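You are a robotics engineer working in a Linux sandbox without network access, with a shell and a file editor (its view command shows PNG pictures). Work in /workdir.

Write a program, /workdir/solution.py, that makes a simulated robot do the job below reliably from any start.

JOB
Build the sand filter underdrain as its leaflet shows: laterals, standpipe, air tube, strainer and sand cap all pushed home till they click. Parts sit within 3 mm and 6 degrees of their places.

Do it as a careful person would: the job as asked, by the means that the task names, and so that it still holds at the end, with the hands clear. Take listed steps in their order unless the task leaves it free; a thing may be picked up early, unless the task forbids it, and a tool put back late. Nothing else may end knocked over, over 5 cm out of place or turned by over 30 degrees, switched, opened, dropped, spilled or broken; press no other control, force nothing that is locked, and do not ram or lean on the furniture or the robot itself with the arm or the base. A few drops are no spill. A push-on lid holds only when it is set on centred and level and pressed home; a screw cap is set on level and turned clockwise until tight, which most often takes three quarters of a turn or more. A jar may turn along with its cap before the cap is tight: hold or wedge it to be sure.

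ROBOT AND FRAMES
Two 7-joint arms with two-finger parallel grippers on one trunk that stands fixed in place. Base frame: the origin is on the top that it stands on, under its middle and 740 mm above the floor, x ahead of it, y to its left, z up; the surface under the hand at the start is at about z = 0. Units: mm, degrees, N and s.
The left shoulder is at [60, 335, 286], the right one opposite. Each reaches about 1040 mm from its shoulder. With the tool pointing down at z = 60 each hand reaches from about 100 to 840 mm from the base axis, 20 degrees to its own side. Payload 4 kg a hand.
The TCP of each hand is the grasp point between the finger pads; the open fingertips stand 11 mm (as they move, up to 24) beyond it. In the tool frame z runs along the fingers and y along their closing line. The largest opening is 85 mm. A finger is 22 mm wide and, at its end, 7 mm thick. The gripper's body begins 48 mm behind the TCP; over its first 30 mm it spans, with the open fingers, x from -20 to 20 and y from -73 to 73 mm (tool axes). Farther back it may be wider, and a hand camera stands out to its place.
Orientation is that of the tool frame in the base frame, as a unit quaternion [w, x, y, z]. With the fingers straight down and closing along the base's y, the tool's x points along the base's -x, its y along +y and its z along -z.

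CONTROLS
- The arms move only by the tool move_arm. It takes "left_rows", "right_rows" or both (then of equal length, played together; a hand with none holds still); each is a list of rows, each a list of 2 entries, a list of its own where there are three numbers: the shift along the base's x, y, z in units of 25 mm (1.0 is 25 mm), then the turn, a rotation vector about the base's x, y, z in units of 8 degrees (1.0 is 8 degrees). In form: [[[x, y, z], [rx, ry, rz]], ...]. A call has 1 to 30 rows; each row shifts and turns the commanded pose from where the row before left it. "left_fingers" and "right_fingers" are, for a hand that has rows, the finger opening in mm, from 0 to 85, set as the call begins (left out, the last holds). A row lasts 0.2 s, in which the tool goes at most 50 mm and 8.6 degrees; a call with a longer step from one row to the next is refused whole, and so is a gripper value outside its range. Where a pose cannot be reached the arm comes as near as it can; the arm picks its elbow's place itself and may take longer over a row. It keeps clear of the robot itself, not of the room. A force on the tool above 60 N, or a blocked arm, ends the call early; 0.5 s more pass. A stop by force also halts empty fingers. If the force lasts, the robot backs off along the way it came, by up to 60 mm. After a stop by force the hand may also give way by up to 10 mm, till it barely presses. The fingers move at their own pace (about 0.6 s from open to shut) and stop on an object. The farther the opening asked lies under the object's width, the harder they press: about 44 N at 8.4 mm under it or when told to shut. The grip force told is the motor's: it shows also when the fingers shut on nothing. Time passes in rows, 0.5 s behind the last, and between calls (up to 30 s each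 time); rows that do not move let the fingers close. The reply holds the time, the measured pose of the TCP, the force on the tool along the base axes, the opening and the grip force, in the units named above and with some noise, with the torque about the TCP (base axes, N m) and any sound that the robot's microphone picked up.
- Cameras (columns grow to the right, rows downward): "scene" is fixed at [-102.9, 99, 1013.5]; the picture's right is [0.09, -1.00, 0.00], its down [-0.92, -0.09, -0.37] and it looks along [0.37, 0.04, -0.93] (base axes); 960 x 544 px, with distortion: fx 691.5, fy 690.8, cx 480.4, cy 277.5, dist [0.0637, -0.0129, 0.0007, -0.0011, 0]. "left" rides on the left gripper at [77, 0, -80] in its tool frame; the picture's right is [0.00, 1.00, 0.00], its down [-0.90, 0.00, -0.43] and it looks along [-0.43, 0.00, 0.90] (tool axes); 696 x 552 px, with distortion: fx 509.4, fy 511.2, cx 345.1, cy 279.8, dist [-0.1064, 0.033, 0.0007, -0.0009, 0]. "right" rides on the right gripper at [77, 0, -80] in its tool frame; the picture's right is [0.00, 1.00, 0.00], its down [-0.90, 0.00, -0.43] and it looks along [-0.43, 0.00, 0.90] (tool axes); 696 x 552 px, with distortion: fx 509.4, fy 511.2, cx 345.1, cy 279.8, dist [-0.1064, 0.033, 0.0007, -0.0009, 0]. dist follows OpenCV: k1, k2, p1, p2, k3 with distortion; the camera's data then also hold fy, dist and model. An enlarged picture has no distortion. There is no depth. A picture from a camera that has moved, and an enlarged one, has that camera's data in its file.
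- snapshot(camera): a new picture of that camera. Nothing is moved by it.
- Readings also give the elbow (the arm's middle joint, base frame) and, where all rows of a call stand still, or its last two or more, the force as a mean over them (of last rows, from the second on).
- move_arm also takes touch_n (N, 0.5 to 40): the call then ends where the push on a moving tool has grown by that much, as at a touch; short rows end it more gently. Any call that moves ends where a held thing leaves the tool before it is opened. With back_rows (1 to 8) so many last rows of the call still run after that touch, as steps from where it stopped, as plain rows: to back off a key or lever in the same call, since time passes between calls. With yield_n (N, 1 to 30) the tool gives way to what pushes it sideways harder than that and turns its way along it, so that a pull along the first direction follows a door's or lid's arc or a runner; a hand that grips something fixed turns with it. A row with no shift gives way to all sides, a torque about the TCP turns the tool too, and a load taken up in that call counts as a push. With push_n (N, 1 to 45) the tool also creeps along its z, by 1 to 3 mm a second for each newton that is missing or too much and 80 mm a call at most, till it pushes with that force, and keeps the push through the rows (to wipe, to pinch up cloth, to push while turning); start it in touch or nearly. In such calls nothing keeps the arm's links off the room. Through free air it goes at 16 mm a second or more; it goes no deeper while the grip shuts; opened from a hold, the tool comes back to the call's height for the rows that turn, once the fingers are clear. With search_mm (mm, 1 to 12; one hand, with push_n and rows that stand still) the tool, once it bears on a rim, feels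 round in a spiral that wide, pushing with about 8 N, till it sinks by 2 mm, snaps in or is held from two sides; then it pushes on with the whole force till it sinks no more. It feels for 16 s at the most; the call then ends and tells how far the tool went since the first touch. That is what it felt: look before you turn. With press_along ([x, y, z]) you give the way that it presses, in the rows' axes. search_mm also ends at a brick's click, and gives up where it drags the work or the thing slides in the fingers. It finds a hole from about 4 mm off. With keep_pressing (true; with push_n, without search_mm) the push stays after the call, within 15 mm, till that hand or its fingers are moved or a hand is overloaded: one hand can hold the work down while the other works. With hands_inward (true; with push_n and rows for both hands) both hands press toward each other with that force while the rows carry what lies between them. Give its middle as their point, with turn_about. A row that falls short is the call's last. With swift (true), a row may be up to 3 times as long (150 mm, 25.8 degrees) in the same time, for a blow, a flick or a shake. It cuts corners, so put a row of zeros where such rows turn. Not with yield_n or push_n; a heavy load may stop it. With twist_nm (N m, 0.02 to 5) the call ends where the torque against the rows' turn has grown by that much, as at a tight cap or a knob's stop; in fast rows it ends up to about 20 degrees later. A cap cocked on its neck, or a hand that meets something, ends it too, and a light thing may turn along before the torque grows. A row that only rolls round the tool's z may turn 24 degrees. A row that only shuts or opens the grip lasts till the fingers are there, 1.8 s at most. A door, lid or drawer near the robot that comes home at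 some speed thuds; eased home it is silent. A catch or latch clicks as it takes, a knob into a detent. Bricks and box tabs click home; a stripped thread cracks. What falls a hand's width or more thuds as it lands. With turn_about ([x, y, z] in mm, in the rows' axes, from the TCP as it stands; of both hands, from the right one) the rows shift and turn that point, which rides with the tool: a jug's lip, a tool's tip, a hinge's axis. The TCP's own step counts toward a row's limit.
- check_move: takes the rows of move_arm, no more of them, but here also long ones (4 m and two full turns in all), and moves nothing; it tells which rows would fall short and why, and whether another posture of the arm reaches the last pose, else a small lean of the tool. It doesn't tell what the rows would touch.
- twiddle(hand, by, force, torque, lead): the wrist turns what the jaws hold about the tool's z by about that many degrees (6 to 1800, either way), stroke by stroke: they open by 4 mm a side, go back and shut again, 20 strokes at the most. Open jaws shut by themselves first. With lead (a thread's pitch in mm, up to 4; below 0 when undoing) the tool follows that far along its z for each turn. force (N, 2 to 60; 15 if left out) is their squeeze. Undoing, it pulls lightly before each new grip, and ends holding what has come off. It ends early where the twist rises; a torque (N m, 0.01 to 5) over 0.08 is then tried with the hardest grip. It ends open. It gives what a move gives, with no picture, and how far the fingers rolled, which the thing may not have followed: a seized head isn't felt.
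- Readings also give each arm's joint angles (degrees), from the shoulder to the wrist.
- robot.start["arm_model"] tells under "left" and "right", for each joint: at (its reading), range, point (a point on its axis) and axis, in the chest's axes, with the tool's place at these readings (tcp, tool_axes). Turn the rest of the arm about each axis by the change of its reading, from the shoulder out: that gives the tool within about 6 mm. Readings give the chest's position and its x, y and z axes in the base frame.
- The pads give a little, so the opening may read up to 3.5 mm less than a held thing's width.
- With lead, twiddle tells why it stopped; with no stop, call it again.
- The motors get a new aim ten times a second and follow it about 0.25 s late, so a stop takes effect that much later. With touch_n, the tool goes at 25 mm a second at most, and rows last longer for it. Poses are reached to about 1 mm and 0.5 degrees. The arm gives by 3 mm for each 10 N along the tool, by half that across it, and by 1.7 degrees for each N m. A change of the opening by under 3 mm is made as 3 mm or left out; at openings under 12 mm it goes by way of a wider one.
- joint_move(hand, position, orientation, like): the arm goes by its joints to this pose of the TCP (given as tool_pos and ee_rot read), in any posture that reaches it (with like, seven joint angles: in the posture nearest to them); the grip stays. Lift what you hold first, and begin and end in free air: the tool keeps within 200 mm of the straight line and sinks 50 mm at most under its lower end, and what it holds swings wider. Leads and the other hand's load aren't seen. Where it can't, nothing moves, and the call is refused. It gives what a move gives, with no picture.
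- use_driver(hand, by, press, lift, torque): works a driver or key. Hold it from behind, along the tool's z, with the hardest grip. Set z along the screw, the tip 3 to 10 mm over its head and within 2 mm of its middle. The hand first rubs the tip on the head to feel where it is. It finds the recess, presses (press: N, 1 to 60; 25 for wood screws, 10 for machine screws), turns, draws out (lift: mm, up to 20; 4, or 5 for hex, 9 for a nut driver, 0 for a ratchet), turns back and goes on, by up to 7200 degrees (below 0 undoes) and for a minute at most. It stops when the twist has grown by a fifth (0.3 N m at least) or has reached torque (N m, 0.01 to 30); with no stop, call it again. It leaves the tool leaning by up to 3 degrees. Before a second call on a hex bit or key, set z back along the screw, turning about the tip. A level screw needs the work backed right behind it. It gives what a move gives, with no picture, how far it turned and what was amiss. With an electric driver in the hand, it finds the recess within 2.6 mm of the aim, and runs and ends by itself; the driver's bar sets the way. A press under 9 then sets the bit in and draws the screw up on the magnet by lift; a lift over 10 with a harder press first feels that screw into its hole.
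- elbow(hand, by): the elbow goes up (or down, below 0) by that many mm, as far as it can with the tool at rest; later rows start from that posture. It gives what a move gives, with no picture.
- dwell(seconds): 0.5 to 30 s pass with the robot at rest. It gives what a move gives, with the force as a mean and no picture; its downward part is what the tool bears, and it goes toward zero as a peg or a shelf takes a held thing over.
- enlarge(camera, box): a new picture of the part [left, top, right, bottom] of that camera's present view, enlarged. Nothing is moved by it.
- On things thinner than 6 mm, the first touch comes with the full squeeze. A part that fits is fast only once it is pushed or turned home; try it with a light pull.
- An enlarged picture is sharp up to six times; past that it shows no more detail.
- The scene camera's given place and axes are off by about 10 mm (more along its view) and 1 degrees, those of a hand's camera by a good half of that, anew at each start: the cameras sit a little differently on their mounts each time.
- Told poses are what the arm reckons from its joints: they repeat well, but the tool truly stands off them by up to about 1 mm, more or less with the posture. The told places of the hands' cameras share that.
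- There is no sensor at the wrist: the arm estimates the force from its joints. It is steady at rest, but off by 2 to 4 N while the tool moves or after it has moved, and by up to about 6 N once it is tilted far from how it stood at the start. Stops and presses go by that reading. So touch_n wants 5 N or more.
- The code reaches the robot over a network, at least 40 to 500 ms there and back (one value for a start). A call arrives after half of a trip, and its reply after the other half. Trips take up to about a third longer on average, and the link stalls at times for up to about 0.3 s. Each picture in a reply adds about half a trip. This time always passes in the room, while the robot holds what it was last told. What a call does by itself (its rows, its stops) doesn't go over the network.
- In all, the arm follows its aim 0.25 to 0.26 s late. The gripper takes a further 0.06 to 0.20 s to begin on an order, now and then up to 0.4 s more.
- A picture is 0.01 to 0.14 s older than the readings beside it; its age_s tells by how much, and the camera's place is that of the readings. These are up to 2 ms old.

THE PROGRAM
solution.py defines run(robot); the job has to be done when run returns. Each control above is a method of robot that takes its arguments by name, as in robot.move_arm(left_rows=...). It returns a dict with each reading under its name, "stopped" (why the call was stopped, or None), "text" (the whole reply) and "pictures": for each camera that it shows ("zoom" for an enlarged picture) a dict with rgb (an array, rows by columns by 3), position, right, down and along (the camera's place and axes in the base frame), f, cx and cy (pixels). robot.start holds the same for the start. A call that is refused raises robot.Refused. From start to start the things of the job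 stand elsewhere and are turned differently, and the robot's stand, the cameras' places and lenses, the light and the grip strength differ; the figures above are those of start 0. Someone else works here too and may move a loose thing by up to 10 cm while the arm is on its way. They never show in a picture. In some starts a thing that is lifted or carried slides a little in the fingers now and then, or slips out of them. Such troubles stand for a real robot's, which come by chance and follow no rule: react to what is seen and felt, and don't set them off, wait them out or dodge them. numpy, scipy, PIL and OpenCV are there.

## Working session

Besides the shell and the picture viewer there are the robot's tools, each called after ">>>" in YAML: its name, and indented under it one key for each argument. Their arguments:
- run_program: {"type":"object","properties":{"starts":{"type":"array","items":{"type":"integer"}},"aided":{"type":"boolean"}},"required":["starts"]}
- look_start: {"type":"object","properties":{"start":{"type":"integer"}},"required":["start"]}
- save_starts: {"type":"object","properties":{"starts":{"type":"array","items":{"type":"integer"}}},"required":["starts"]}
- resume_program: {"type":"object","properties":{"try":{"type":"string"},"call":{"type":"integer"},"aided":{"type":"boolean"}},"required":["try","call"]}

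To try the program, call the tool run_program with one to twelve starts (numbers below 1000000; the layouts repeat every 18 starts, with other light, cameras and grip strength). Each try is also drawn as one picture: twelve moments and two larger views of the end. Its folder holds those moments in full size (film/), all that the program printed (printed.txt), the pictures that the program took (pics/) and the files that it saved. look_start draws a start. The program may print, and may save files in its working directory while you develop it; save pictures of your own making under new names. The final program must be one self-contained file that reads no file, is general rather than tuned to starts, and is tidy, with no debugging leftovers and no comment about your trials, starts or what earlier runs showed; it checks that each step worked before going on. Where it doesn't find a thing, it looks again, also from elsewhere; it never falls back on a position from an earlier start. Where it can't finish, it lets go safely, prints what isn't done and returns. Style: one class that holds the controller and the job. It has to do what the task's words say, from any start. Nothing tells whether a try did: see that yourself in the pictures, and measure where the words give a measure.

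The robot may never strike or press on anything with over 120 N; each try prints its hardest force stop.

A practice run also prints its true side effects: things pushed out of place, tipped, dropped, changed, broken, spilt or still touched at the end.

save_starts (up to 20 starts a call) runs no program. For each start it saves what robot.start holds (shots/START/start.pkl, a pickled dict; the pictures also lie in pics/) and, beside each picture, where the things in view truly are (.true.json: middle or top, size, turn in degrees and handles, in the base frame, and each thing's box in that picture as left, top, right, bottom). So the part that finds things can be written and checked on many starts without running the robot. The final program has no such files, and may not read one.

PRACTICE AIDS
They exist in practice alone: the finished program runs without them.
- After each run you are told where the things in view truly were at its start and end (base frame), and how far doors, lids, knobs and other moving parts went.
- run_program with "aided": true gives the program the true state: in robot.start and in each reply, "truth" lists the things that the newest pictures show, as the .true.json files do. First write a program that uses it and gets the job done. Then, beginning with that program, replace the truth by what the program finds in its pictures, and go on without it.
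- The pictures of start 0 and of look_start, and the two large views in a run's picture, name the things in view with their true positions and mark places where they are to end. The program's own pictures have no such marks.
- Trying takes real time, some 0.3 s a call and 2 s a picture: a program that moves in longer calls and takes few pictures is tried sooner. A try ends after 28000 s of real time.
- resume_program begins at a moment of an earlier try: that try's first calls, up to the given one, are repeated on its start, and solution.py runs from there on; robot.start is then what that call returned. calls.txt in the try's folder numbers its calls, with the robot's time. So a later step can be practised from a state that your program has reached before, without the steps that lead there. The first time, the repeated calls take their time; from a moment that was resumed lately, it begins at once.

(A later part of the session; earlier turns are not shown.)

```bash
cd /workdir; cat src/30_arm*
```

```text
    # ------------------------------------------------------------------ kinematics

    def read_arm(self, hand):
        """The joint axes of an arm with all its joints at zero."""
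        model, chest = self.now["arm_model"][hand], np.array(self.now["chest position"])
        axes = Rotation.from_matrix(np.array(model["tool_axes"]).T).as_matrix()
        arm = self.arms[hand] = Record(
            axes=unit(np.array(model["axis"])), points=model["point"] + chest,
            tool=frame(model["tcp"] + chest, axes), limit=np.array(model["range"], float).T)
        arm.tool, arm.points, arm.axes = (
            v[0] for v in self.forward(hand, -np.array([model["at"]])))
        arm.shoulder = np.append(arm.points[0, :2], arm.points[1, 2])
        arm.lengths = np.diff([*arm.points[[1, 3, 5], 2], arm.tool[2, 3]])
        picture = self.now["pictures"][hand]
        arm.mount = inv(self.tool(hand)) @ self.camera_pose(picture)
        arm.correction, arm.load, arm.wood, arm.trail = np.eye(4), None, None, [self.joints(hand)]

    def joints(self, hand):
        return np.array(self.now[hand + "_joint angles"], float)

    def tool(self, hand):
        rotation = Rotation.from_quat(np.roll(self.now[hand + "_ee_rot"], -1))
        return frame(self.now[hand + "_tool_pos"], rotation.as_matrix())

    def forward(self, hand, postures):
        """Tool poses, points on the joint axes and those axes, for rows of joint angles."""
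        arm = self.arms[hand]
        pose = np.tile(np.eye(4), (len(postures), 1, 1))
        points, axes = [], []
        for axis, point, angles in zip(arm.axes, arm.points, postures.T):
            axes.append(pose[:, :3, :3] @ axis)
            points.append(pose[:, :3, :3] @ point + pose[:, :3, 3])
            rotation = turn(axis, angles)
            pose = pose @ frame(point - rotation @ point, rotation)
        return pose @ arm.tool, np.stack(points, 1), np.stack(axes, 1)

    def follow(self, hand, postures, goals):
        """The nearest postures that reach the goals, and which of them are sound."""
        for _ in range(5):
            pose, points, axes = self.forward(hand, postures)
            twist = Rotation.from_matrix(goals[:, :3, :3] @ pose[:, :3, :3].swapaxes(1, 2))
            miss = np.c_[(goals - pose)[:, :3, 3] / 300, twist.as_rotvec()]
            rates = np.concatenate([np.cross(axes, pose[:, None, :3, 3] - points) / 300, axes], 2)
            square = rates.swapaxes(1, 2) @ rates + 1e-4 * np.eye(6)
            step = (rates @ np.linalg.solve(square, miss[..., None]))[..., 0]
            step /= np.maximum(1, np.abs(step).max(1, keepdims=True) / 0.4)
            postures = postures + np.degrees(step)
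        low, high = self.arms[hand].limit
        inside = ((postures > low + 5) & (postures < high - 5)).all(1)
        return postures, inside & (norm(miss, axis=1) < 0.003)

    def postures(self, hand, goals):
        """Postures for each goal, over the elbow's places: (the goals' indices, postures)."""
        arm = self.arms[hand]
        upper, fore, wrist = arm.lengths
        index, swivel, shoulder_side, wrist_side = (v.ravel() for v in np.meshgrid(
            np.arange(len(goals)), np.radians([-70, -45, -20, 0, 20, 45, 70]), [1, -1], [1, -1]))
        goals = goals[index]
        span = goals[:, :3, 3] - wrist * goals[:, :3, 2] - arm.shoulder
        length, ahead = norm(span, axis=1, keepdims=True), unit(span)
        along = (upper ** 2 - fore ** 2 + length ** 2) / (2 * length)
        aside = unit(np.cross(Z, ahead))
        out = np.cos(swivel)[:, None] * np.cross(ahead, aside) + np.sin(swivel)[:, None] * aside
        elbow = along * ahead + np.sqrt((upper ** 2 - along ** 2).clip(1)) * out
        angles, rotation = [], np.tile(np.eye(3), (len(goals), 1, 1))
        links = (elbow, shoulder_side), (span - elbow, 1), (goals[:, :3, 2], wrist_side)
        for link, side in links:
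            x, y, z = np.einsum("nji,nj->in", rotation, link)
            angles += list(np.degrees([np.arctan2(side * y, side * x),
                                       side * np.arctan2(np.hypot(x, y), z)]))
            rotation = rotation @ turn(Z, angles[-2]) @ turn(Y, angles[-1])
        rest = rotation.swapaxes(1, 2) @ goals[:, :3, :3] @ arm.tool[:3, :3].T
        angles.append(np.degrees(np.arctan2(rest[:, 1, 0], rest[:, 0, 0])))
        guess = np.array(angles).T * np.sign(arm.axes[:, 1] + arm.axes[:, 2])
        keep = ((guess > arm.limit[0]) & (guess < arm.limit[1])).all(1)
        if not keep.any():
            return index[keep], guess[keep]
        found, sound = self.follow(hand, guess[keep], goals[keep])
        return index[keep][sound], found[sound]

    def strength(self, hand, postures, directions):
        """The pushes along these directions that the wrist joints can bear."""
        pose, points, axes = self.forward(hand, postures)
        levers = (np.cross(axes, pose[:, None, :3, 3] - points)[:, 4:] * directions[:, None]).sum(2)
        return WRIST_TORQUE / np.abs(levers).max(1).clip(1)

    def awkwardness(self, hand, postures):
        """A cost for nearness to joint limits and to singular postures."""
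        low, high = self.arms[hand].limit
        limits = np.exp(-np.minimum(postures - low, high - postures) / 8).sum(-1)
        straight = np.exp(-(postures[..., [1, 3, 5]] / (10, 30, 15)) ** 2).sum(-1)
        flipped = (postures[..., [1, 5]] < 0).sum(-1)
        return 60 * limits + 30 * straight + 30 * flipped + 0.25 * np.abs(postures[..., 2])

    # ------------------------------------------------------------------ clearance

    def solids(self, without=None):
        """The room and all that stands in it."""
        return self.room + self.neighbours(without)

    def neighbours(self, thing):
        return [solid for other in self.things if other is not thing and other.pose is not None
                for solid in self.solids_of(other.kind, other.pose)]

    @staticmethod
    def solids_of(kind, pose):
        return [(pose @ local, size) for local, size in KINDS[kind].solids]

    @staticmethod
    def part_balls(kind, pose):
        shape = KINDS[kind]
        count = int(np.ceil(shape.length / max(shape.radius, 10)))
        centres = np.outer((np.arange(count) + 0.5) * shape.length / count, Z)
        balls = np.c_[centres, np.full(count, shape.radius)]
        if kind == "brace":
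            balls = np.r_[balls, [(-TUBE_OFFSET, 0, 6, 9)]]
        return np.c_[moved(pose, balls[:, :3]), balls[:, 3]]

    def carried_balls(self, hand):
        """The gripper as it is now, with what it holds, in the tool's frame."""
        balls, load = hand_balls(self.now[hand + "_width"]), self.arms[hand].load
        return balls if load is None else np.r_[balls, self.part_balls(load.kind, load.grip)]

    def arm_balls(self, hand, postures, carried):
        """Centres and radii of balls along the upper arm, the forearm, the wrist and the hand."""
        pose, points, _ = self.forward(hand, postures)
        shoulder = np.broadcast_to(self.arms[hand].shoulder, points[:, 3].shape)
        flange = pose[:, :3, 3] - 225 * pose[:, :3, 2]
        chain = [shoulder, points[:, 3], points[:, 5], flange]
        links = [np.linspace(a, b, n + 1, axis=1)[:, 1:]
                 for a, b, n in zip(chain, chain[1:], (UPPER_ARM_BALLS, 7, 2))]
        centres = np.concatenate(links + [moved(pose, carried[:, :3])], 1)
        return centres, np.r_[[58] * UPPER_ARM_BALLS, [56] * 7, [48] * 2, carried[:, 3]]

    def gaps(self, hand, postures, carried, solids, other=None):
        """For each posture, the free space round each ball; other is the other arm's posture."""
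        centres, radii = self.arm_balls(hand, postures, carried)
        gaps = distance(solids, centres, radii + 40) - radii
        other = self.joints(OTHER[hand]) if other is None else other
        others, sizes = self.arm_balls(OTHER[hand], other[None], self.carried_balls(OTHER[hand]))
        big = radii > 10
        apart = cdist(centres[:, big].reshape(-1, 3), others[0, sizes > 10]) - sizes[sizes > 10]
        apart = apart.min(1).reshape(len(postures), -1) - radii[big] - ARMS_APART
        gaps[:, big] = np.minimum(gaps[:, big], apart)
        beyond = slice(UPPER_ARM_BALLS + 7, None)
        shoulder = self.arms[hand].shoulder
        upper = unit(centres[:, :1] - shoulder)
        offset = centres[:, beyond] - shoulder
        along = (offset * upper).sum(2, keepdims=True).clip(0, self.arms[hand].lengths[0])
        own = norm(offset - along * upper, axis=2) - radii[beyond] - 60
        gaps[:, beyond] = np.minimum(gaps[:, beyond], own)
        gaps[:, :3] = 40
        return gaps

    def stations(self, hand, paths, carried, solids, other=None):
        """Ways to take the tool along short paths of poses, from a posture at the first pose.

        Gives the indices of the paths that can be followed, the postures and their costs.
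        """
        index, room = np.arange(len(paths)), np.zeros(len(paths))
        for k in range(paths.shape[1]):
            gaps = distance(solids, moved(paths[index, k], carried[:, :3]), carried[:, 3] + 20)
            gaps -= carried[:, 3]
            room[index] += 8 * np.exp(-gaps.clip(0) / 4).sum(1) / paths.shape[1]
            index = index[gaps.min(1, initial=1) > 0.5]
        nothing = index[:0], np.zeros((0, paths.shape[1], 7)), np.zeros(0)
        if not len(index):
            return nothing
        chosen, first = self.postures(hand, paths[index, 0])
        index, track = index[chosen], first[:, None]
        cost = room[index]
        for k in range(paths.shape[1]):
            if not len(index):
                return nothing
            posture, sound = self.follow(hand, track[:, -1], paths[index, k])
            gap = self.gaps(hand, posture, carried[carried[:, 3] > 20], solids, other).min(1)
            swing = np.abs(posture - track[:, -1]).max(1)
            cost = cost + 0.3 * swing + (self.awkwardness(hand, posture)
                                         + 60 * np.exp(-gap.clip(0) / 12)) / paths.shape[1]
            keep = sound & (gap > 3) & (swing < 45)
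            index, cost = index[keep], cost[keep]
            track = np.concatenate([track, posture[:, None]], 1)[keep]
        return index, track[:, 1:], cost

    @staticmethod
    def effort(starts, goals):
        """The cost of going by the joints from each start to each goal."""
        weights = np.array([1, 1, 0.8, 0.8, 0.6, 0.8, 0.4])
        return 0.35 * cdist(np.atleast_2d(starts) * weights, np.atleast_2d(goals) * weights)

    def route(self, hand, goal):
        """Postures that lead to the goal through free air, from a lazily checked road map.

        The map is drawn round the two ends, and also round the way that the arm has come.
        """
        solids, carried = self.solids(), self.carried_balls(hand)
        ends = np.array([self.joints(hand), goal])
        at_ends, margin = self.gaps(hand, ends, carried, solids).min(1), FREE_AIR[0]

        def free(postures):
            needed = (at_ends - 2 + 0.7 * cdist(postures, ends)).min(1).clip(None, margin)
            return self.gaps(hand, postures, carried, solids).min(1) > needed

        def passable(a, b):
            return free(np.linspace(a, b, int(np.abs(a - b).max() / 2) + 2)).all()

        if passable(*ends):
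            return [goal]
        low, high = self.arms[hand].limit
        thrice = np.r_[ends, ends, ends]
        raised = frame(np.outer([50, 50, 120, 120, 220, 220], Z)) @ self.forward(hand, thrice)[0]
        landmarks = np.r_[ends, self.follow(hand, thrice, raised)[0]]
        for margin, (spread, memory) in product(FREE_AIR, ROAD_MAPS):
            anchors = np.r_[landmarks, self.arms[hand].trail[-memory:]]
            first, second = anchors[self.random.integers(len(anchors), size=(2, 250))]
            mixed = first + self.random.random((250, 1)) * (second - first)
            mixed += self.random.normal(size=(250, 7)) * spread * self.random.random((250, 1))
            nodes = np.r_[anchors[2:], mixed].clip(low + 8, high - 8)
            nodes = np.r_[ends, nodes[free(nodes)][:90]]
            lengths, checked = self.effort(nodes, nodes) + 4, set()
            for _ in range(250):
                before = dijkstra(lengths, indices=1, return_predecessors=True)[1]
                if before[0] < 0:
                    break
                path = [0]
                while path[-1] != 1:
                    path.append(before[path[-1]])
                for a, b in zip(path, path[1:]):
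                    if (a, b) not in checked and not passable(nodes[a], nodes[b]):
                        lengths[a, b] = lengths[b, a] = 0
                        lengths[[a, b]] *= 1.03
                        break
                    checked.add((a, b))
                else:
                    return list(nodes[path[1:]])
        raise Trouble(f"the {hand} arm finds no free way")

    # ------------------------------------------------------------------ motion

    def command(self, control, **arguments):
        """Calls a control and keeps its readings; gives the reason for a stop, if any."""
        self.now = getattr(self.robot, control)(**arguments)
        self.clicked = self.clicked or "snap" in str(self.now.get("heard"))
        return self.now["stopped"]

    def rows(self, hand, rows, fingers=None, **options):
        if fingers is not None:
            options[hand + "_fingers"] = float(np.clip(fingers, 0, 85))
        rows = (np.reshape(rows, (-1, 2, 3)) / [[25], [8]]).tolist()
        return self.command("move_arm", **{hand + "_rows": rows}, **options)

    def set_fingers(self, hand, width):
        self.rows(hand, np.zeros(6), fingers=width)

    def slide(self, hand, goal, pace=25, **options):
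        """Takes the tool straight to a pose, by at most pace mm a row.

        A call also ends where empty fingers lose touch with what they press on; then it goes on.
        """
        harmless = [f"({side} hand): the held thing left"
                    for side, arm in self.arms.items() if not arm.load]
        for _ in range(3):
            step = between(self.tool(hand), goal)
            count = min(30, int(max(norm(step[:3]) / pace, norm(step[3:]) / 5)) + 1)
            stopped = self.rows(hand, [step / count] * count, **options)
            if not any(words in str(stopped) for words in harmless):
                break
        return stopped

    def stride(self, hand, posture, splits=2):
        """One short move by the joints; a refused one is split up, and at last done straight."""
        start, pose = self.joints(hand), self.forward(hand, posture[None])[0][0]
        quaternion = np.roll(Rotation.from_matrix(pose[:3, :3]).as_quat(), 1)
        try:
            stopped = self.command("joint_move", hand=hand, position=pose[:3, 3].tolist(),
                                   orientation=quaternion.tolist(), like=posture.tolist())
        except self.robot.Refused:
            if splits:
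                self.stride(hand, (start + posture) / 2, splits - 1)
                return self.stride(hand, posture, splits - 1)
            stopped = self.slide(hand, pose)
        if stopped:
            raise Trouble(f"the {hand} arm was stopped on its way: {stopped}")
        self.arms[hand].trail.append(posture)

    def travel(self, hand, goal):
        """Takes the arm to a posture, in strides short enough to stay on the planned way."""
        for _ in range(4):
            if np.abs(goal - self.joints(hand)).max() < 1:
                return
            for corner in self.route(hand, goal):
                start = self.joints(hand)
                count = int((np.abs(corner - start) / STRIDE).max()) + 1
                for posture in np.linspace(start, corner, count + 1)[1:]:
                    self.stride(hand, posture)
                    astray = np.abs(posture - self.joints(hand)).max() > 20
                    if astray:
                        break
                if astray:
                    break
            else:
                return
        raise Trouble(f"the {hand} arm does not follow its way")

    def rest_posture(self, hand):
        """Where the arm waits, beside the board and above all that stands there."""
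        goals = frame(REST[hand], turn(Z, np.arange(0, 360, 30)) @ turn(Y, 180))
        postures = self.postures(hand, goals)[1]
        cost = self.effort(self.joints(hand), postures)[0] + self.awkwardness(hand, postures)
        return postures[np.argmin(cost + 0.5 * np.abs(postures[:, [2, 4, 6]]).sum(1))]

    def rest(self, hand):
        if norm(self.tool(hand)[:3, 3] - REST[hand]) > 20:
            self.travel(hand, self.rest_posture(hand))

    def aim_camera(self, hand, target, reach, headings, slants):
        """Points a hand's camera at a target from that far away, if it can.

        The headings are those of the picture's top; slants are tilts of the view about x and y.
        """
        views = np.array([turn(X, a) @ turn(Y, b) @ turn(Z, heading - 90) @ turn(X, 180)
                          for heading in headings for a, b in slants])
        cameras = frame(target - reach * views[:, :, 2], views)
        solids = self.solids()
        index, track, cost = self.stations(hand, (cameras @ inv(self.arms[hand].mount))[:, None],
                                           self.carried_balls(hand) + (0, 0, 0, 15), solids)
        if not len(index):
            return False
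        slant = np.tile(norm(np.subtract(slants, slants[0]), axis=1), len(headings))
        cost += self.effort(self.joints(hand), track[:, 0])[0] + 2 * slant[index]
        self.travel(hand, track[np.argmin(cost), 0])
        return True
```

```bash
cd /workdir; cat src/40_sight* src/45_find*
```

```text
    # ------------------------------------------------------------------ pictures

    @staticmethod
    def camera_pose(picture):
        axes = np.array([picture["right"], picture["down"], picture["along"]]).T
        return frame(picture["position"], Rotation.from_matrix(axes).as_matrix())

    def view_of(self, hand, picture):
        """A picture with its lens, and the balls of the robot that may hide things in it."""
        fingers = hand_balls(self.now[hand + "_width"])
        fingers = fingers[fingers[:, 2] > -65]
        centres, radii = self.arm_balls(OTHER[hand], self.joints(OTHER[hand])[None],
                                        self.carried_balls(OTHER[hand]))
        screens = np.r_[np.c_[moved(self.tool(hand), fingers[:, :3]), fingers[:, 3] + 2],
                        np.c_[centres[0], radii]]
        return Record(hand=hand, rgb=np.asarray(picture["rgb"], np.float32), screens=screens,
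                      told=self.camera_pose(picture), centre=(picture["cx"], picture["cy"]),
                      focal=(picture["f"], picture.get("fy", picture["f"])),
                      lens=picture.get("dist", np.zeros(5)))

    def snapshot(self, hand):
        self.command("dwell", seconds=0.5)
        return self.view_of(hand, self.robot.snapshot(camera=hand)["pictures"][hand])

    def enlarged(self, view, points):
        """A sharper picture of these points, while the camera stands as it did for the view."""
        size = np.array(view.rgb.shape[1::-1])
        pixels = self.project(view, points).clip(0, size)
        half = size / 2 * np.clip((np.ptp(pixels, axis=0) / size).max(), 0.2, 0.95)
        middle = ((pixels.min(0) + pixels.max(0)) / 2).clip(half, size - half)
        box = np.r_[middle - half, middle + half].astype(int).tolist()
        reply = self.robot.enlarge(camera=view.hand, box=box)
        return self.view_of(view.hand, reply["pictures"]["zoom"])

    def eye(self, view):
        return view.told @ self.arms[view.hand].correction

    def project(self, view, points):
        seen = moved(inv(self.eye(view)), points)
        x, y = np.moveaxis(seen[..., :2] / seen[..., 2:].clip(1), -1, 0).clip(-1.5, 1.5)
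        k1, k2, p1, p2, k3 = view.lens
        r2 = x * x + y * y
        gain = 1 + r2 * (k1 + r2 * (k2 + r2 * k3))
        bent = np.stack([x * gain + 2 * p1 * x * y + p2 * (r2 + 2 * x * x),
                         y * gain + 2 * p2 * x * y + p1 * (r2 + 2 * y * y)], -1)
        return bent * view.focal + view.centre

    def in_sight(self, view, points, solids=()):
        """Which points lie in the picture, hidden neither by the robot nor by the solids."""
        eye, pixels = self.eye(view)[:3, 3], self.project(view, points)
        seen = ((pixels > 4) & (pixels < np.array(view.rgb.shape[1::-1]) - 5)).all(1)
        rays, depth = unit(points - eye), norm(points - eye, axis=1)[:, None]
        offsets = view.screens[:, :3] - eye
        along = (rays @ offsets.T).clip(0, depth)
        miss = (offsets ** 2).sum(1) - along * (2 * rays @ offsets.T - along)
        seen &= (miss > view.screens[:, 3] ** 2).all(1)
        if len(solids) and seen.any():
            back = np.geomspace(2, min(depth.min() * 0.7, 330), 44)[:, None]
            samples = points[seen, None] - back * rays[seen, None]
            seen[seen] = distance(solids, samples, 0).min(1) > -0.6
        return seen

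    # ------------------------------------------------------------------ fitting outlines

    @staticmethod
    def outline(shape, eye, spacing, fine):
        """Points along the edges that show from the eye, and the edges' directions.

        Creases count only between faces that look wider than fine.
        """
        points, ways, lines = [], [], list(shape.lines)
        for offset, section in shape.turned:
            section, centre = np.array(section, float), offset * X
            faces = (np.roll(section, -1, axis=0) - section)[:, ::-1] * (1, -1)
            away, bearing = np.hypot(*(eye - centre)[:2]), np.arctan2(*(eye - centre)[1::-1])
            for k, (radius, height) in enumerate(section):
                if radius == 0:
                    continue
                angles = np.linspace(0, 2 * np.pi, int(6.3 * radius / spacing) + 8, endpoint=False)
                toward = unit(np.c_[away * np.cos(angles - bearing) - radius,
                                    np.full(len(angles), eye[2] - height)])
                before, after = toward @ faces[k - 1], toward @ faces[k]
                sharp = unit(faces[k - 1]) @ unit(faces[k]) < 0.78
                angles = angles[(before * after < 0) | sharp & (np.minimum(before, after) > fine)]
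                outward = np.c_[np.cos(angles), np.sin(angles), 0 * angles]
                points.append(centre + radius * outward + height * Z)
                ways.append(np.cross(Z, outward))
                if faces[k, 0] > 2:
                    grazing = radius - faces[k, 1] / faces[k, 0] * (eye[2] - height)
                    for side in (-1, 1) if abs(grazing) < away else ():
                        tangent = bearing + side * np.arccos(grazing / away)
                        outward = turn(Z, np.degrees(tangent)) @ X
                        lines.append([centre + r * outward + z * Z
                                      for r, z in (section[k], section[(k + 1) % len(section)])])
        for radius, height in shape.stripes if fine < 0.8 else ():
            outward = turn(Z, np.arange(0, 360, 115 * spacing / radius)) @ X
            outward = outward[outward @ unit(eye - height * Z) > 0.4]
            points.append(radius * outward + height * Z)
            ways.append(np.cross(Z, outward))
        for a, b in np.array(lines, float):
            count = int(norm(b - a) / spacing + 0.7)
            points.append(a + np.outer((np.arange(count) + 0.5) / max(count, 1), b - a))
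            ways.append(np.tile(unit(b - a), (count, 1)))
        points, ways = np.concatenate(points), np.concatenate(ways)
        rays = points[:, None] + np.arange(1.5, 70, 1.3)[:, None] * unit(eye - points)[:, None]
        shows = distance(shape.solids, rays, 0).min(1) > -0.6
        return points[shows], ways[shows]

    @staticmethod
    def contrast(image, pixels, normals, step, count):
        """The strength of edges along each normal, count steps to either side of its pixel."""
        image = cv2.GaussianBlur(image, None, 0.4 * step) if step > 1.5 else image
        across = np.arange(-count, count + 1)[:, None] * step * normals[:, None]
        along = (normals[:, None, ::-1] * (1, -1)) * max(step, 1.2)
        profile = sum(cv2.remap(image, (pixels[:, None] + across + k * along).astype(np.float32),
                                None, cv2.INTER_LINEAR, borderMode=cv2.BORDER_REPLICATE)
                      for k in (-1, 0, 1)) / 3
        slope = gaussian_filter1d(profile, 1.1, axis=1, order=1, mode="nearest")
        grey = slope.mean(2, keepdims=True)
        strength = np.sqrt(grey[..., 0] ** 2 + 2 * ((slope - grey) ** 2).sum(2))
        return strength / (profile.mean((1, 2))[:, None] + 30) / FAINT_EDGE

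    def fit(self, view, shape, pose, spread, pivot=None, solids=(), focus=None):
        """The pose near a guess that lays a shape's outline on the picture's edges.

        spread: how far the guess may be off, along and about the pivot's axes. focus: the span
        of the part's length that counts. The result tells what share of the outline is in
        sight and what share of that lies on edges, or is None if too little shows.
        """
        low, high = focus or (0, shape.length)
        middle = moved(pose, Z[None] * (low + high) / 2)[0]
        pivot = frame(middle) if pivot is None else pivot
        scale = view.focal[0] / norm(self.eye(view)[:3, 3] - middle)
        grain = max(1, 0.13 * scale)
        spacing = max(3 * grain / scale, shape.radius / 30, (high - low) / 100)
        state, spread, image = np.zeros(6), np.array(spread, float), view.rgb
        if shape.grooves:
            size = 2 * int(0.7 * shape.grooves * scale + 1.5) + 1
            image = cv2.morphologyEx(image, cv2.MORPH_CLOSE, np.ones((size, size)))

        def posed(state):
            return pivot @ screw(state * spread) @ inv(pivot) @ pose

        for stage, width in enumerate((1, 0.3, 0, 0, 0, 0)):
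            if stage < 3:
                edges = []
                for member, place in shape.members or [(shape, np.eye(4))]:
                    eye = (inv(posed(state) @ place) @ self.eye(view))[:3, 3]
                    points, ways = self.outline(member, eye, spacing, 2.5 * grain / scale)
                    edges.append((moved(place, points), ways @ place[:3, :3].T))
                points, ways = map(np.concatenate, zip(*edges))
                seen = (points[:, 2] >= low - 0.1) & (points[:, 2] <= high + 0.1)
                whole = seen.sum()
                seen &= self.in_sight(view, moved(posed(state), points), solids)
                if seen.sum() < 15:
                    return None
                points, ways = points[seen], ways[seen]
            pixels = self.project(view, moved(posed(state), points))
            normals = unit(self.project(view, moved(posed(state), points + 0.1 * ways)) - pixels)
            normals = normals[:, ::-1] * (1, -1)
            nudged = self.project(view, moved(posed(state + 0.01 * np.eye(6)), points))
            rates = ((nudged - pixels) * normals).sum(2).T / 0.01
            if width:
                reach = 2.5 * width * np.percentile(norm(rates, axis=1), 80) + 4 * grain
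                step = max(grain, reach / 36)
                table = self.contrast(image, pixels, normals, step, int(reach / step))
                state = self.best_overlay(table, rates / step, state, width)
                continue
            table = self.contrast(image, pixels, normals, 0.7 * grain, 8)
            left, middle, right = table[:, :-2], table[:, 1:-1], table[:, 2:]
            curvature = (4 * middle - 2 * left - 2 * right).clip(1e-6)
            offsets = np.arange(-7, 8) + (right - left) / curvature
            merit = middle ** 2 / (1 + middle ** 2) * ((middle > left) & (middle >= right))
            pick = np.arange(len(table)), np.argmax(merit * np.exp(-(offsets / 4) ** 2), axis=1)
            offsets, merit = 0.7 * grain * offsets[pick].clip(-8, 8), merit[pick]
            weights = merit / (1 + (offsets / (grain * (1.2 if stage < 4 else 0.7))) ** 2)
            weights *= 80 / max(len(weights), 40) / grain ** 2
            normal = (rates.T * weights) @ rates + np.eye(6)
            state = state + np.linalg.solve(normal, rates.T @ (weights * offsets) - state)
        hits = merit * np.exp(-(offsets / (1.5 * grain)) ** 2)
        return Record(pose=posed(state), share=hits.mean(), shown=len(hits) / whole,
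                      evidence=(hits - 0.45).sum() * spacing, view=view, points=points,
                      normals=normals, marks=(pixels * normals).sum(1) + offsets, weights=weights)

    def best_overlay(self, table, rates, state, width):
        """A random search, narrowing as it goes, for the state that meets the most edges."""
        table = table ** 2 / (2 + table ** 2)
        rows, middle = np.arange(len(table)), table.shape[1] // 2
        mean, scatter = np.zeros(6), np.eye(6) * width ** 2
        for _ in range(7):
            draws = self.random.multivariate_normal(mean, scatter, 700, method="cholesky")
            blur = 0.2 * np.sqrt(((rates @ scatter) * rates).sum(1).mean()) + 0.3
            index = np.rint(draws @ rates.T + middle).astype(int).clip(0, 2 * middle)
            merit = gaussian_filter1d(table, blur, axis=1)[rows, index].mean(1)
            best = np.argsort(0.004 * ((state + draws) ** 2).sum(1) - merit)[:35]
            mean = draws[best].mean(0)
            scatter = 0.85 * np.cov(draws[best].T) + 0.1 * scatter
        return state + mean

    def calibrate(self, hand, fits):
        """Finds from fits of the hub how the camera sits on the hand; gives the hub's pose."""
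        arm, guess = self.arms[hand], upright(fits[0].pose)
        spread = np.r_[6, 6, 6, 1, 1, 1, 20, 20, 0.4, 0.2, 0.2, 5, [0.35] * 3 * len(fits)]

        def misfit(state):
            steps = state * spread
            arm.correction, errors = screw(steps[:6]), [state]
            for fit, stray in zip(fits, steps[12:].reshape(-1, 3)):
                points = moved(guess @ screw(steps[6:12]), fit.points)
                pixels = self.project(fit.view, points + stray)
                errors.append(((pixels * fit.normals).sum(1) - fit.marks) * np.sqrt(fit.weights))
            return np.concatenate(errors)

        steps = least_squares(misfit, np.zeros(len(spread))).x * spread
        arm.correction = screw(steps[:6])
        return guess @ screw(steps[6:12])

    # ------------------------------------------------------------------ finding things

    def chart(self, view):
        """The table from above as colours against the board's wood, and where it can be seen."""
        points = CHART.reshape(-1, 3)
        room = STAND if self.board.pose is None else self.room
        clear = self.in_sight(view, points) & (distance(room, points, 5) > 3)
        pixels = self.project(view, CHART).astype(np.float32)
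        colours = np.log(8 + cv2.remap(cv2.GaussianBlur(view.rgb, None, 0.8), pixels, None,
                                       cv2.INTER_LINEAR))
        clear = clear.reshape(CHART.shape[:2])
        board = self.board.pose if self.board.pose is not None else frame(MIDDLE)
        wood = clear & (np.abs(moved(inv(board), CHART)[..., :2]) < (130, 220)).all(2)
        if wood.sum() > 3000 or self.arms[view.hand].wood is None:
            self.arms[view.hand].wood = np.median(colours[wood if wood.any() else clear], axis=0)
        red, green, blue = np.moveaxis(colours - self.arms[view.hand].wood, -1, 0)
        return Record(view=view, clear=clear, tints=np.dstack([red - green, blue - green, green]))

    def floor(self, point):
        """The height of the board or the table at a point."""
        if self.board.pose is None:
            return 0
        local = moved(inv(self.board.pose), point[None])[0, :2]
        return BOARD_TOP * (np.abs(local) < BOARD_HALF).all()

    @staticmethod
    def resting(kind, tilt):
        """The pose of a part that stands (0), lies (90) or is upside down (180) at the origin."""
        shape = KINDS[kind]
        height = shape.radius if tilt == 90 else shape.length / 2
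        return frame(height * Z, turn(Y, tilt)) @ frame(-shape.length / 2 * Z)

    def patches(self, chart, kind):
        """Where a kind's colour shows in its shape, best first, each with the poses to try."""
        shape, eye = KINDS[kind], self.eye(chart.view)[:3, 3]
        low, high = np.array(shape.colour).T
        tinted = ((chart.tints > low) & (chart.tints < high)).all(2).astype(np.float32)
        for thing in self.things:
            if thing.pose is not None and thing.kind != "board" and kind != "board":
                for pose, size in self.solids_of(thing.kind, thing.pose):
                    corners = moved(pose, CORNERS * np.add(size[:3], 1.5)) - eye
                    drops = corners[:, 2:].clip(None, -1)
                    shadow = eye + corners * (CHART[0, 0, 2] - eye[2]) / drops
                    cells = ((shadow - CHART[0, 0])[:, 1::-1] / CELL).round().astype(np.int32)
                    cv2.fillConvexPoly(tinted, cv2.convexHull(cells), 0)
        tinted[~chart.clear] = 0.25
        half = int(max(np.hypot(shape.length / 2, shape.radius), 45) / CELL) + 8
        cells = np.moveaxis(np.mgrid[-half:half + 1, -half:half + 1, :1], 0, -1)[:, :, 0] * CELL
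        maps = []
        for tilt in shape.rests:
            rest = self.resting(kind, tilt)
            height = self.middle(kind, rest)[2]
            shrink = (eye[2] - BOARD_TOP - height) / (eye[2] - CHART[0, 0, 2])
            away = distance(self.solids_of(kind, rest), cells * shrink + (height - 0.5) * Z, 20)
            solid = distance([(p, (*s[:4], 0)) for p, s in self.solids_of(kind, rest)],
                             cells * shrink + (height - 0.5) * Z, 20)
            inside = (solid if tilt == 90 or kind == "cap" else away) <= 0
            around = (solid > 5) & (solid < 13)
            stencil = (inside / inside.sum() - 0.7 * around / around.sum()).astype(np.float32)
            yaws = np.arange(0, 180, min(15, 550 / shape.length)) if tilt == 90 else shape.yaws
            scores = np.array([cv2.filter2D(tinted, -1, cv2.warpAffine(
                stencil, cv2.getRotationMatrix2D((half, half), float(yaw), 1), stencil.shape),
                borderType=cv2.BORDER_CONSTANT) for yaw in yaws])
            maps.append((rest, height, scores.max(0), np.take(yaws, scores.argmax(0))))
        best = np.max([scores for _, _, scores, _ in maps], axis=0)
        rows, columns = np.indices(best.shape)
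        while best.max() > 0.35:
            peak = np.unravel_index(best.argmax(), best.shape)
            near = np.hypot(rows - peak[0], columns - peak[1]) * CELL < max(25, shape.radius * 1.5)
            poses = []
            for rest, height, scores, yaws in maps:
                cell = np.unravel_index(np.argmax(scores * near), best.shape)
                height += self.floor(CHART[cell]) + shape.raised
                place = eye + (CHART[cell] - eye) * (eye[2] - height) / (eye[2] - CHART[cell][2])
                place[2] = self.floor(place) + shape.raised
                if shape.raised and shape.width:
                    axis = self.part_balls(kind, frame(place, turn(Z, yaws[cell])) @ rest)[:, :3]
                    racks = self.solids_of("board", self.board.pose)[2:]
                    cradled = distance(racks, axis - 3 * Z, 9).min() < 5
                    place[2] -= 0 if cradled else shape.raised
                twins = shape.twins if rest[2, 2] ** 2 < 0.5 or kind == "hub" else [0]
                poses += [frame(place, turn(Z, yaws[cell] + twin)) @ rest for twin in twins]
            best[near] = 0
            yield poses

    def settle(self, view, thing, poses, slack=1.0):
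        """The best fit of a thing near any of the poses, as they are or propped up on something."""
        shape, solids = KINDS[thing.kind], self.neighbours(thing)
        yaw = np.clip(300 / max(shape.length, 2 * shape.radius), 1, 10)
        spread = np.array([4 * slack, 4 * slack, 0.5, 0.5, 0.5, yaw * slack])
        best = self.surest(self.fit(view, shape, pose, spread, solids=solids) for pose in poses)
        for good_enough, guesses in (0.8, self.tipped), (0.6, self.propped):
            if not shape.width or best and best.share > good_enough:
                break
            for guess in (guess for pose in poses for guess in guesses(view, thing, pose)):
                fit = self.fit(view, shape, guess, spread + (0, 0, 4, 5, 5, 0), solids=solids)
                if fit:
                    fit.evidence -= 0.15 * abs(fit.evidence) + 3
                    fit.pose = self.grounded(view, thing, fit.pose, 8)
                    best = self.surest([best, fit])
        return best

    @staticmethod
    def surest(fits):
        return max(filter(None, fits), key=lambda fit: fit.evidence, default=None)

    def tipped(self, _, thing, pose):
        """A pose as it is and, for a small part near the board's edge, tipped over that."""
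        middle = frame(self.middle(thing.kind, pose))
        local = (inv(self.board.pose) @ middle)[:2, 3]
        side = np.argmax(np.abs(local) - BOARD_HALF)
        outward = self.board.pose[:3, side] * np.sign(local[side])
        at_edge = abs(abs(local[side]) - BOARD_HALF[side]) < 45 and KINDS[thing.kind].length <= 50
        tilts = spin(np.cross(Z, outward), [0, 10, 25] if at_edge else [0])
        return middle @ tilts @ inv(middle) @ pose

    def propped(self, view, thing, pose):
        """Poses that look like this one: lying on other things, or hanging in a side socket."""
        middle = frame(self.middle(thing.kind, pose))
        lying = abs(pose[2, 2]) < 0.7
        for axis in [unit(np.cross(Z, pose[:3, 2]))] if lying else (X, Y):
            for tilted in middle @ spin(axis, [0, -12, 12, -25, 25]) @ inv(middle) @ pose:
                yield self.grounded(view, thing, tilted, 70)
        for seat in self.free_seats(thing.kind) if thing.kind == "lateral" else ():
            hanging = self.hub.last @ seat @ frame(5 * Z, turn(Y, 6))
            if norm((hanging - pose)[:3, 3]) < 40:
                yield hanging

    @staticmethod
    def middle(kind, pose):
        return moved(pose, KINDS[kind].length / 2 * Z[None])[0]

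    def grounded(self, view, thing, pose, reach):
        """A pose shifted along the line of sight, which is least sure, till it has support."""
        circle = turn(Z, np.arange(0, 360, 15)) @ X
        skin = np.concatenate([offset * X + r * circle + z * Z
                               for offset, section in KINDS[thing.kind].turned
                               for a, b in loop(section) for r, z in np.linspace(a, b, 12)])
        sight = unit(self.middle(thing.kind, pose) - self.eye(view)[:3, 3])
        shifts = np.outer(np.linspace(-reach, reach, 41), sight)
        sunk = distance(self.solids(thing), moved(pose, skin) + shifts[:, None], 1).min(1) < -0.2
        return frame(shifts[sunk.argmax()]) @ pose if sunk.any() and not sunk[0] else pose

    def close_up(self, view, kind, pose, margin):
        shape = KINDS[kind]
        size = np.array([shape.radius, shape.radius, shape.length / 2]) + margin
        return self.enlarged(view, moved(pose, CORNERS * size + shape.length / 2 * Z))

    def search(self, chart, thing):
        """Looks for a lost thing all over a chart."""
        shape = KINDS[thing.kind]
        for _, poses in zip(range(4), self.patches(chart, thing.kind)):
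            if shape.width:
                fit = self.settle(self.close_up(chart.view, thing.kind, poses[0], 22), thing, poses)
            else:
                fit = self.settle(chart.view, thing, poses, 2)
            if fit and fit.share > 0.55 and fit.shown > 0.5:
                return self.put(thing, self.right_way_round(thing, fit.pose))

    def right_way_round(self, thing, pose):
        """The air tube's ends look alike: its foot points inward at first, then as last seen."""
        if thing.kind != "air tube":
            return pose
        foot = (self.board.pose if thing.last is None else thing.last)[:2, 3]
        return min(pose, pose @ frame(KINDS[thing.kind].length * Z, turn(X, 180)),
                   key=lambda end: norm(end[:2, 3] - foot))

    def search_seats(self, hand, thing):
        """Looks whether a part that is nowhere on the table has slipped into its seat."""
        shape = KINDS[thing.kind]
        for seat in self.free_seats(thing.kind):
            pose = self.hub.pose @ seat
            middle, solids = self.middle(thing.kind, pose), self.neighbours(thing)
            if self.aim_camera(hand, middle, 280, range(0, 360, 30), SLANTS + (0, -35)):
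                view = self.close_up(self.snapshot(hand), thing.kind, pose, 15)
                fit = self.fit(view, shape, pose, (2, 2, 2, 1.5, 1.5, 1.5), solids=solids)
                if fit and fit.share > 0.6 and fit.shown > 0.3:
                    thing.seat, thing.pose, thing.home = seat, pose, not shape.clicks
                    return
        raise Trouble(f"the {thing.kind} is not to be seen")

    def put(self, thing, pose):
        """Notes a thing's pose, and that of all that goes with it."""
        thing.pose = thing.last = pose
        if thing is self.board and len(self.fitted()) == 1:
            self.room = STAND + [(pose @ local, size) for local, size in SURROUNDINGS]
        for fitted in self.fitted() if thing is self.hub else ():
            fitted.pose = pose @ fitted.seat

    def fitted(self, kinds=KINDS):
        return [thing for thing in self.things if thing.seat is not None and thing.kind in kinds]

    def assembly(self, kinds=KINDS):
        """The hub with what has been fitted to it, as one shape."""
        members = [(KINDS[thing.kind], thing.seat) for thing in self.fitted(kinds)]
        return Record(members=members, length=70, radius=51,
                      grooves=max(member.grooves for member, _ in members))

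    def track(self, view):
        """Follows the known things in a picture, and forgets those that are no longer there."""
        for thing in self.things:
            if thing.pose is None or thing.seat is not None and thing is not self.hub:
                continue
            shape = self.assembly() if thing is self.hub else KINDS[thing.kind]
            solids = self.neighbours(thing)
            fit = self.fit(view, shape, thing.pose, (3, 3, 0.3, 0.2, 0.2, 1.5), solids=solids)
            if fit and fit.shown > 0.3 and fit.share < 0.6:
                if KINDS[thing.kind].width:
                    closer = self.close_up(view, thing.kind, thing.pose, 15)
                    fit = self.settle(closer, thing, [thing.pose])
                else:
                    fit = self.surest(
                        self.fit(view, shape, guess, (size, size, 0.3, 0.2, 0.2, 3), solids=solids)
                        for guess in thing.pose @ spin(Z, [0, -7, 7]) for size in (3, 12))
            if fit and fit.shown > 0.3:
                if fit.share < 0.45:
                    thing.pose = thing.pose if thing is self.board else None
                elif not KINDS[thing.kind].width:
                    self.put(thing, upright(fit.pose))
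                elif norm((fit.pose - thing.pose)[:3, 3]) > 2.5:
                    self.put(thing, fit.pose)

    def overviews(self, hand):
        """Pictures of the table from one viewpoint after another."""
        self.rest(OTHER[hand])
        for target, slant, reach in VIEWPOINTS:
            if self.aim_camera(hand, np.array(target), reach, (0, 20, -20), SLANTS + slant):
                yield self.snapshot(hand)

    def look_over(self, hand):
        """Brings the places of all things up to date, looking on while one is missing."""
        hub_seen = False
        for view in self.overviews(hand):
            self.track(view)
            chart = self.chart(view)
            for thing in self.things:
                if thing.pose is None:
                    self.search(chart, thing)
            hub_seen |= self.hub.pose is not None
            self.put(self.hub, self.hub.last)
            if hub_seen and all(thing.pose is not None for thing in self.things):
                break
        if not hub_seen:
            raise Trouble("the hub is not to be seen")

    def get_bearings(self, hand):
        """Finds the board and the hub, and calibrates a hand's camera by them."""
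        for view in self.overviews(hand):
            for thing in (self.board, self.hub):
                chart = self.chart(view)
                if thing.pose is None:
                    self.search(chart, thing)
            if self.board.pose is not None and self.hub.pose is not None:
                break
        else:
            raise Trouble("the board with the hub is not to be seen")
        views, top = [view], self.hub.pose[:3, 3] + 45 * Z
        for heading, slant, offset in HUB_VIEWS:
            headings = heading, heading + 15, heading - 15
            if self.aim_camera(hand, top + offset, 200, headings, SLANTS + slant):
                views.append(self.snapshot(hand))
        for spread in ((7, 7, 10, 1, 1, 2), (1.5, 1.5, 1.5, 0.5, 0.5, 0.5)):
            fits = [self.fit(view, KINDS["hub"], self.hub.pose, spread) for view in views]
            fits = [fit for fit in fits if fit and fit.share > 0.45]
            if len(fits) < 2:
                raise Trouble(f"the {hand} camera cannot be calibrated")
            self.put(self.hub, self.calibrate(hand, fits))
```

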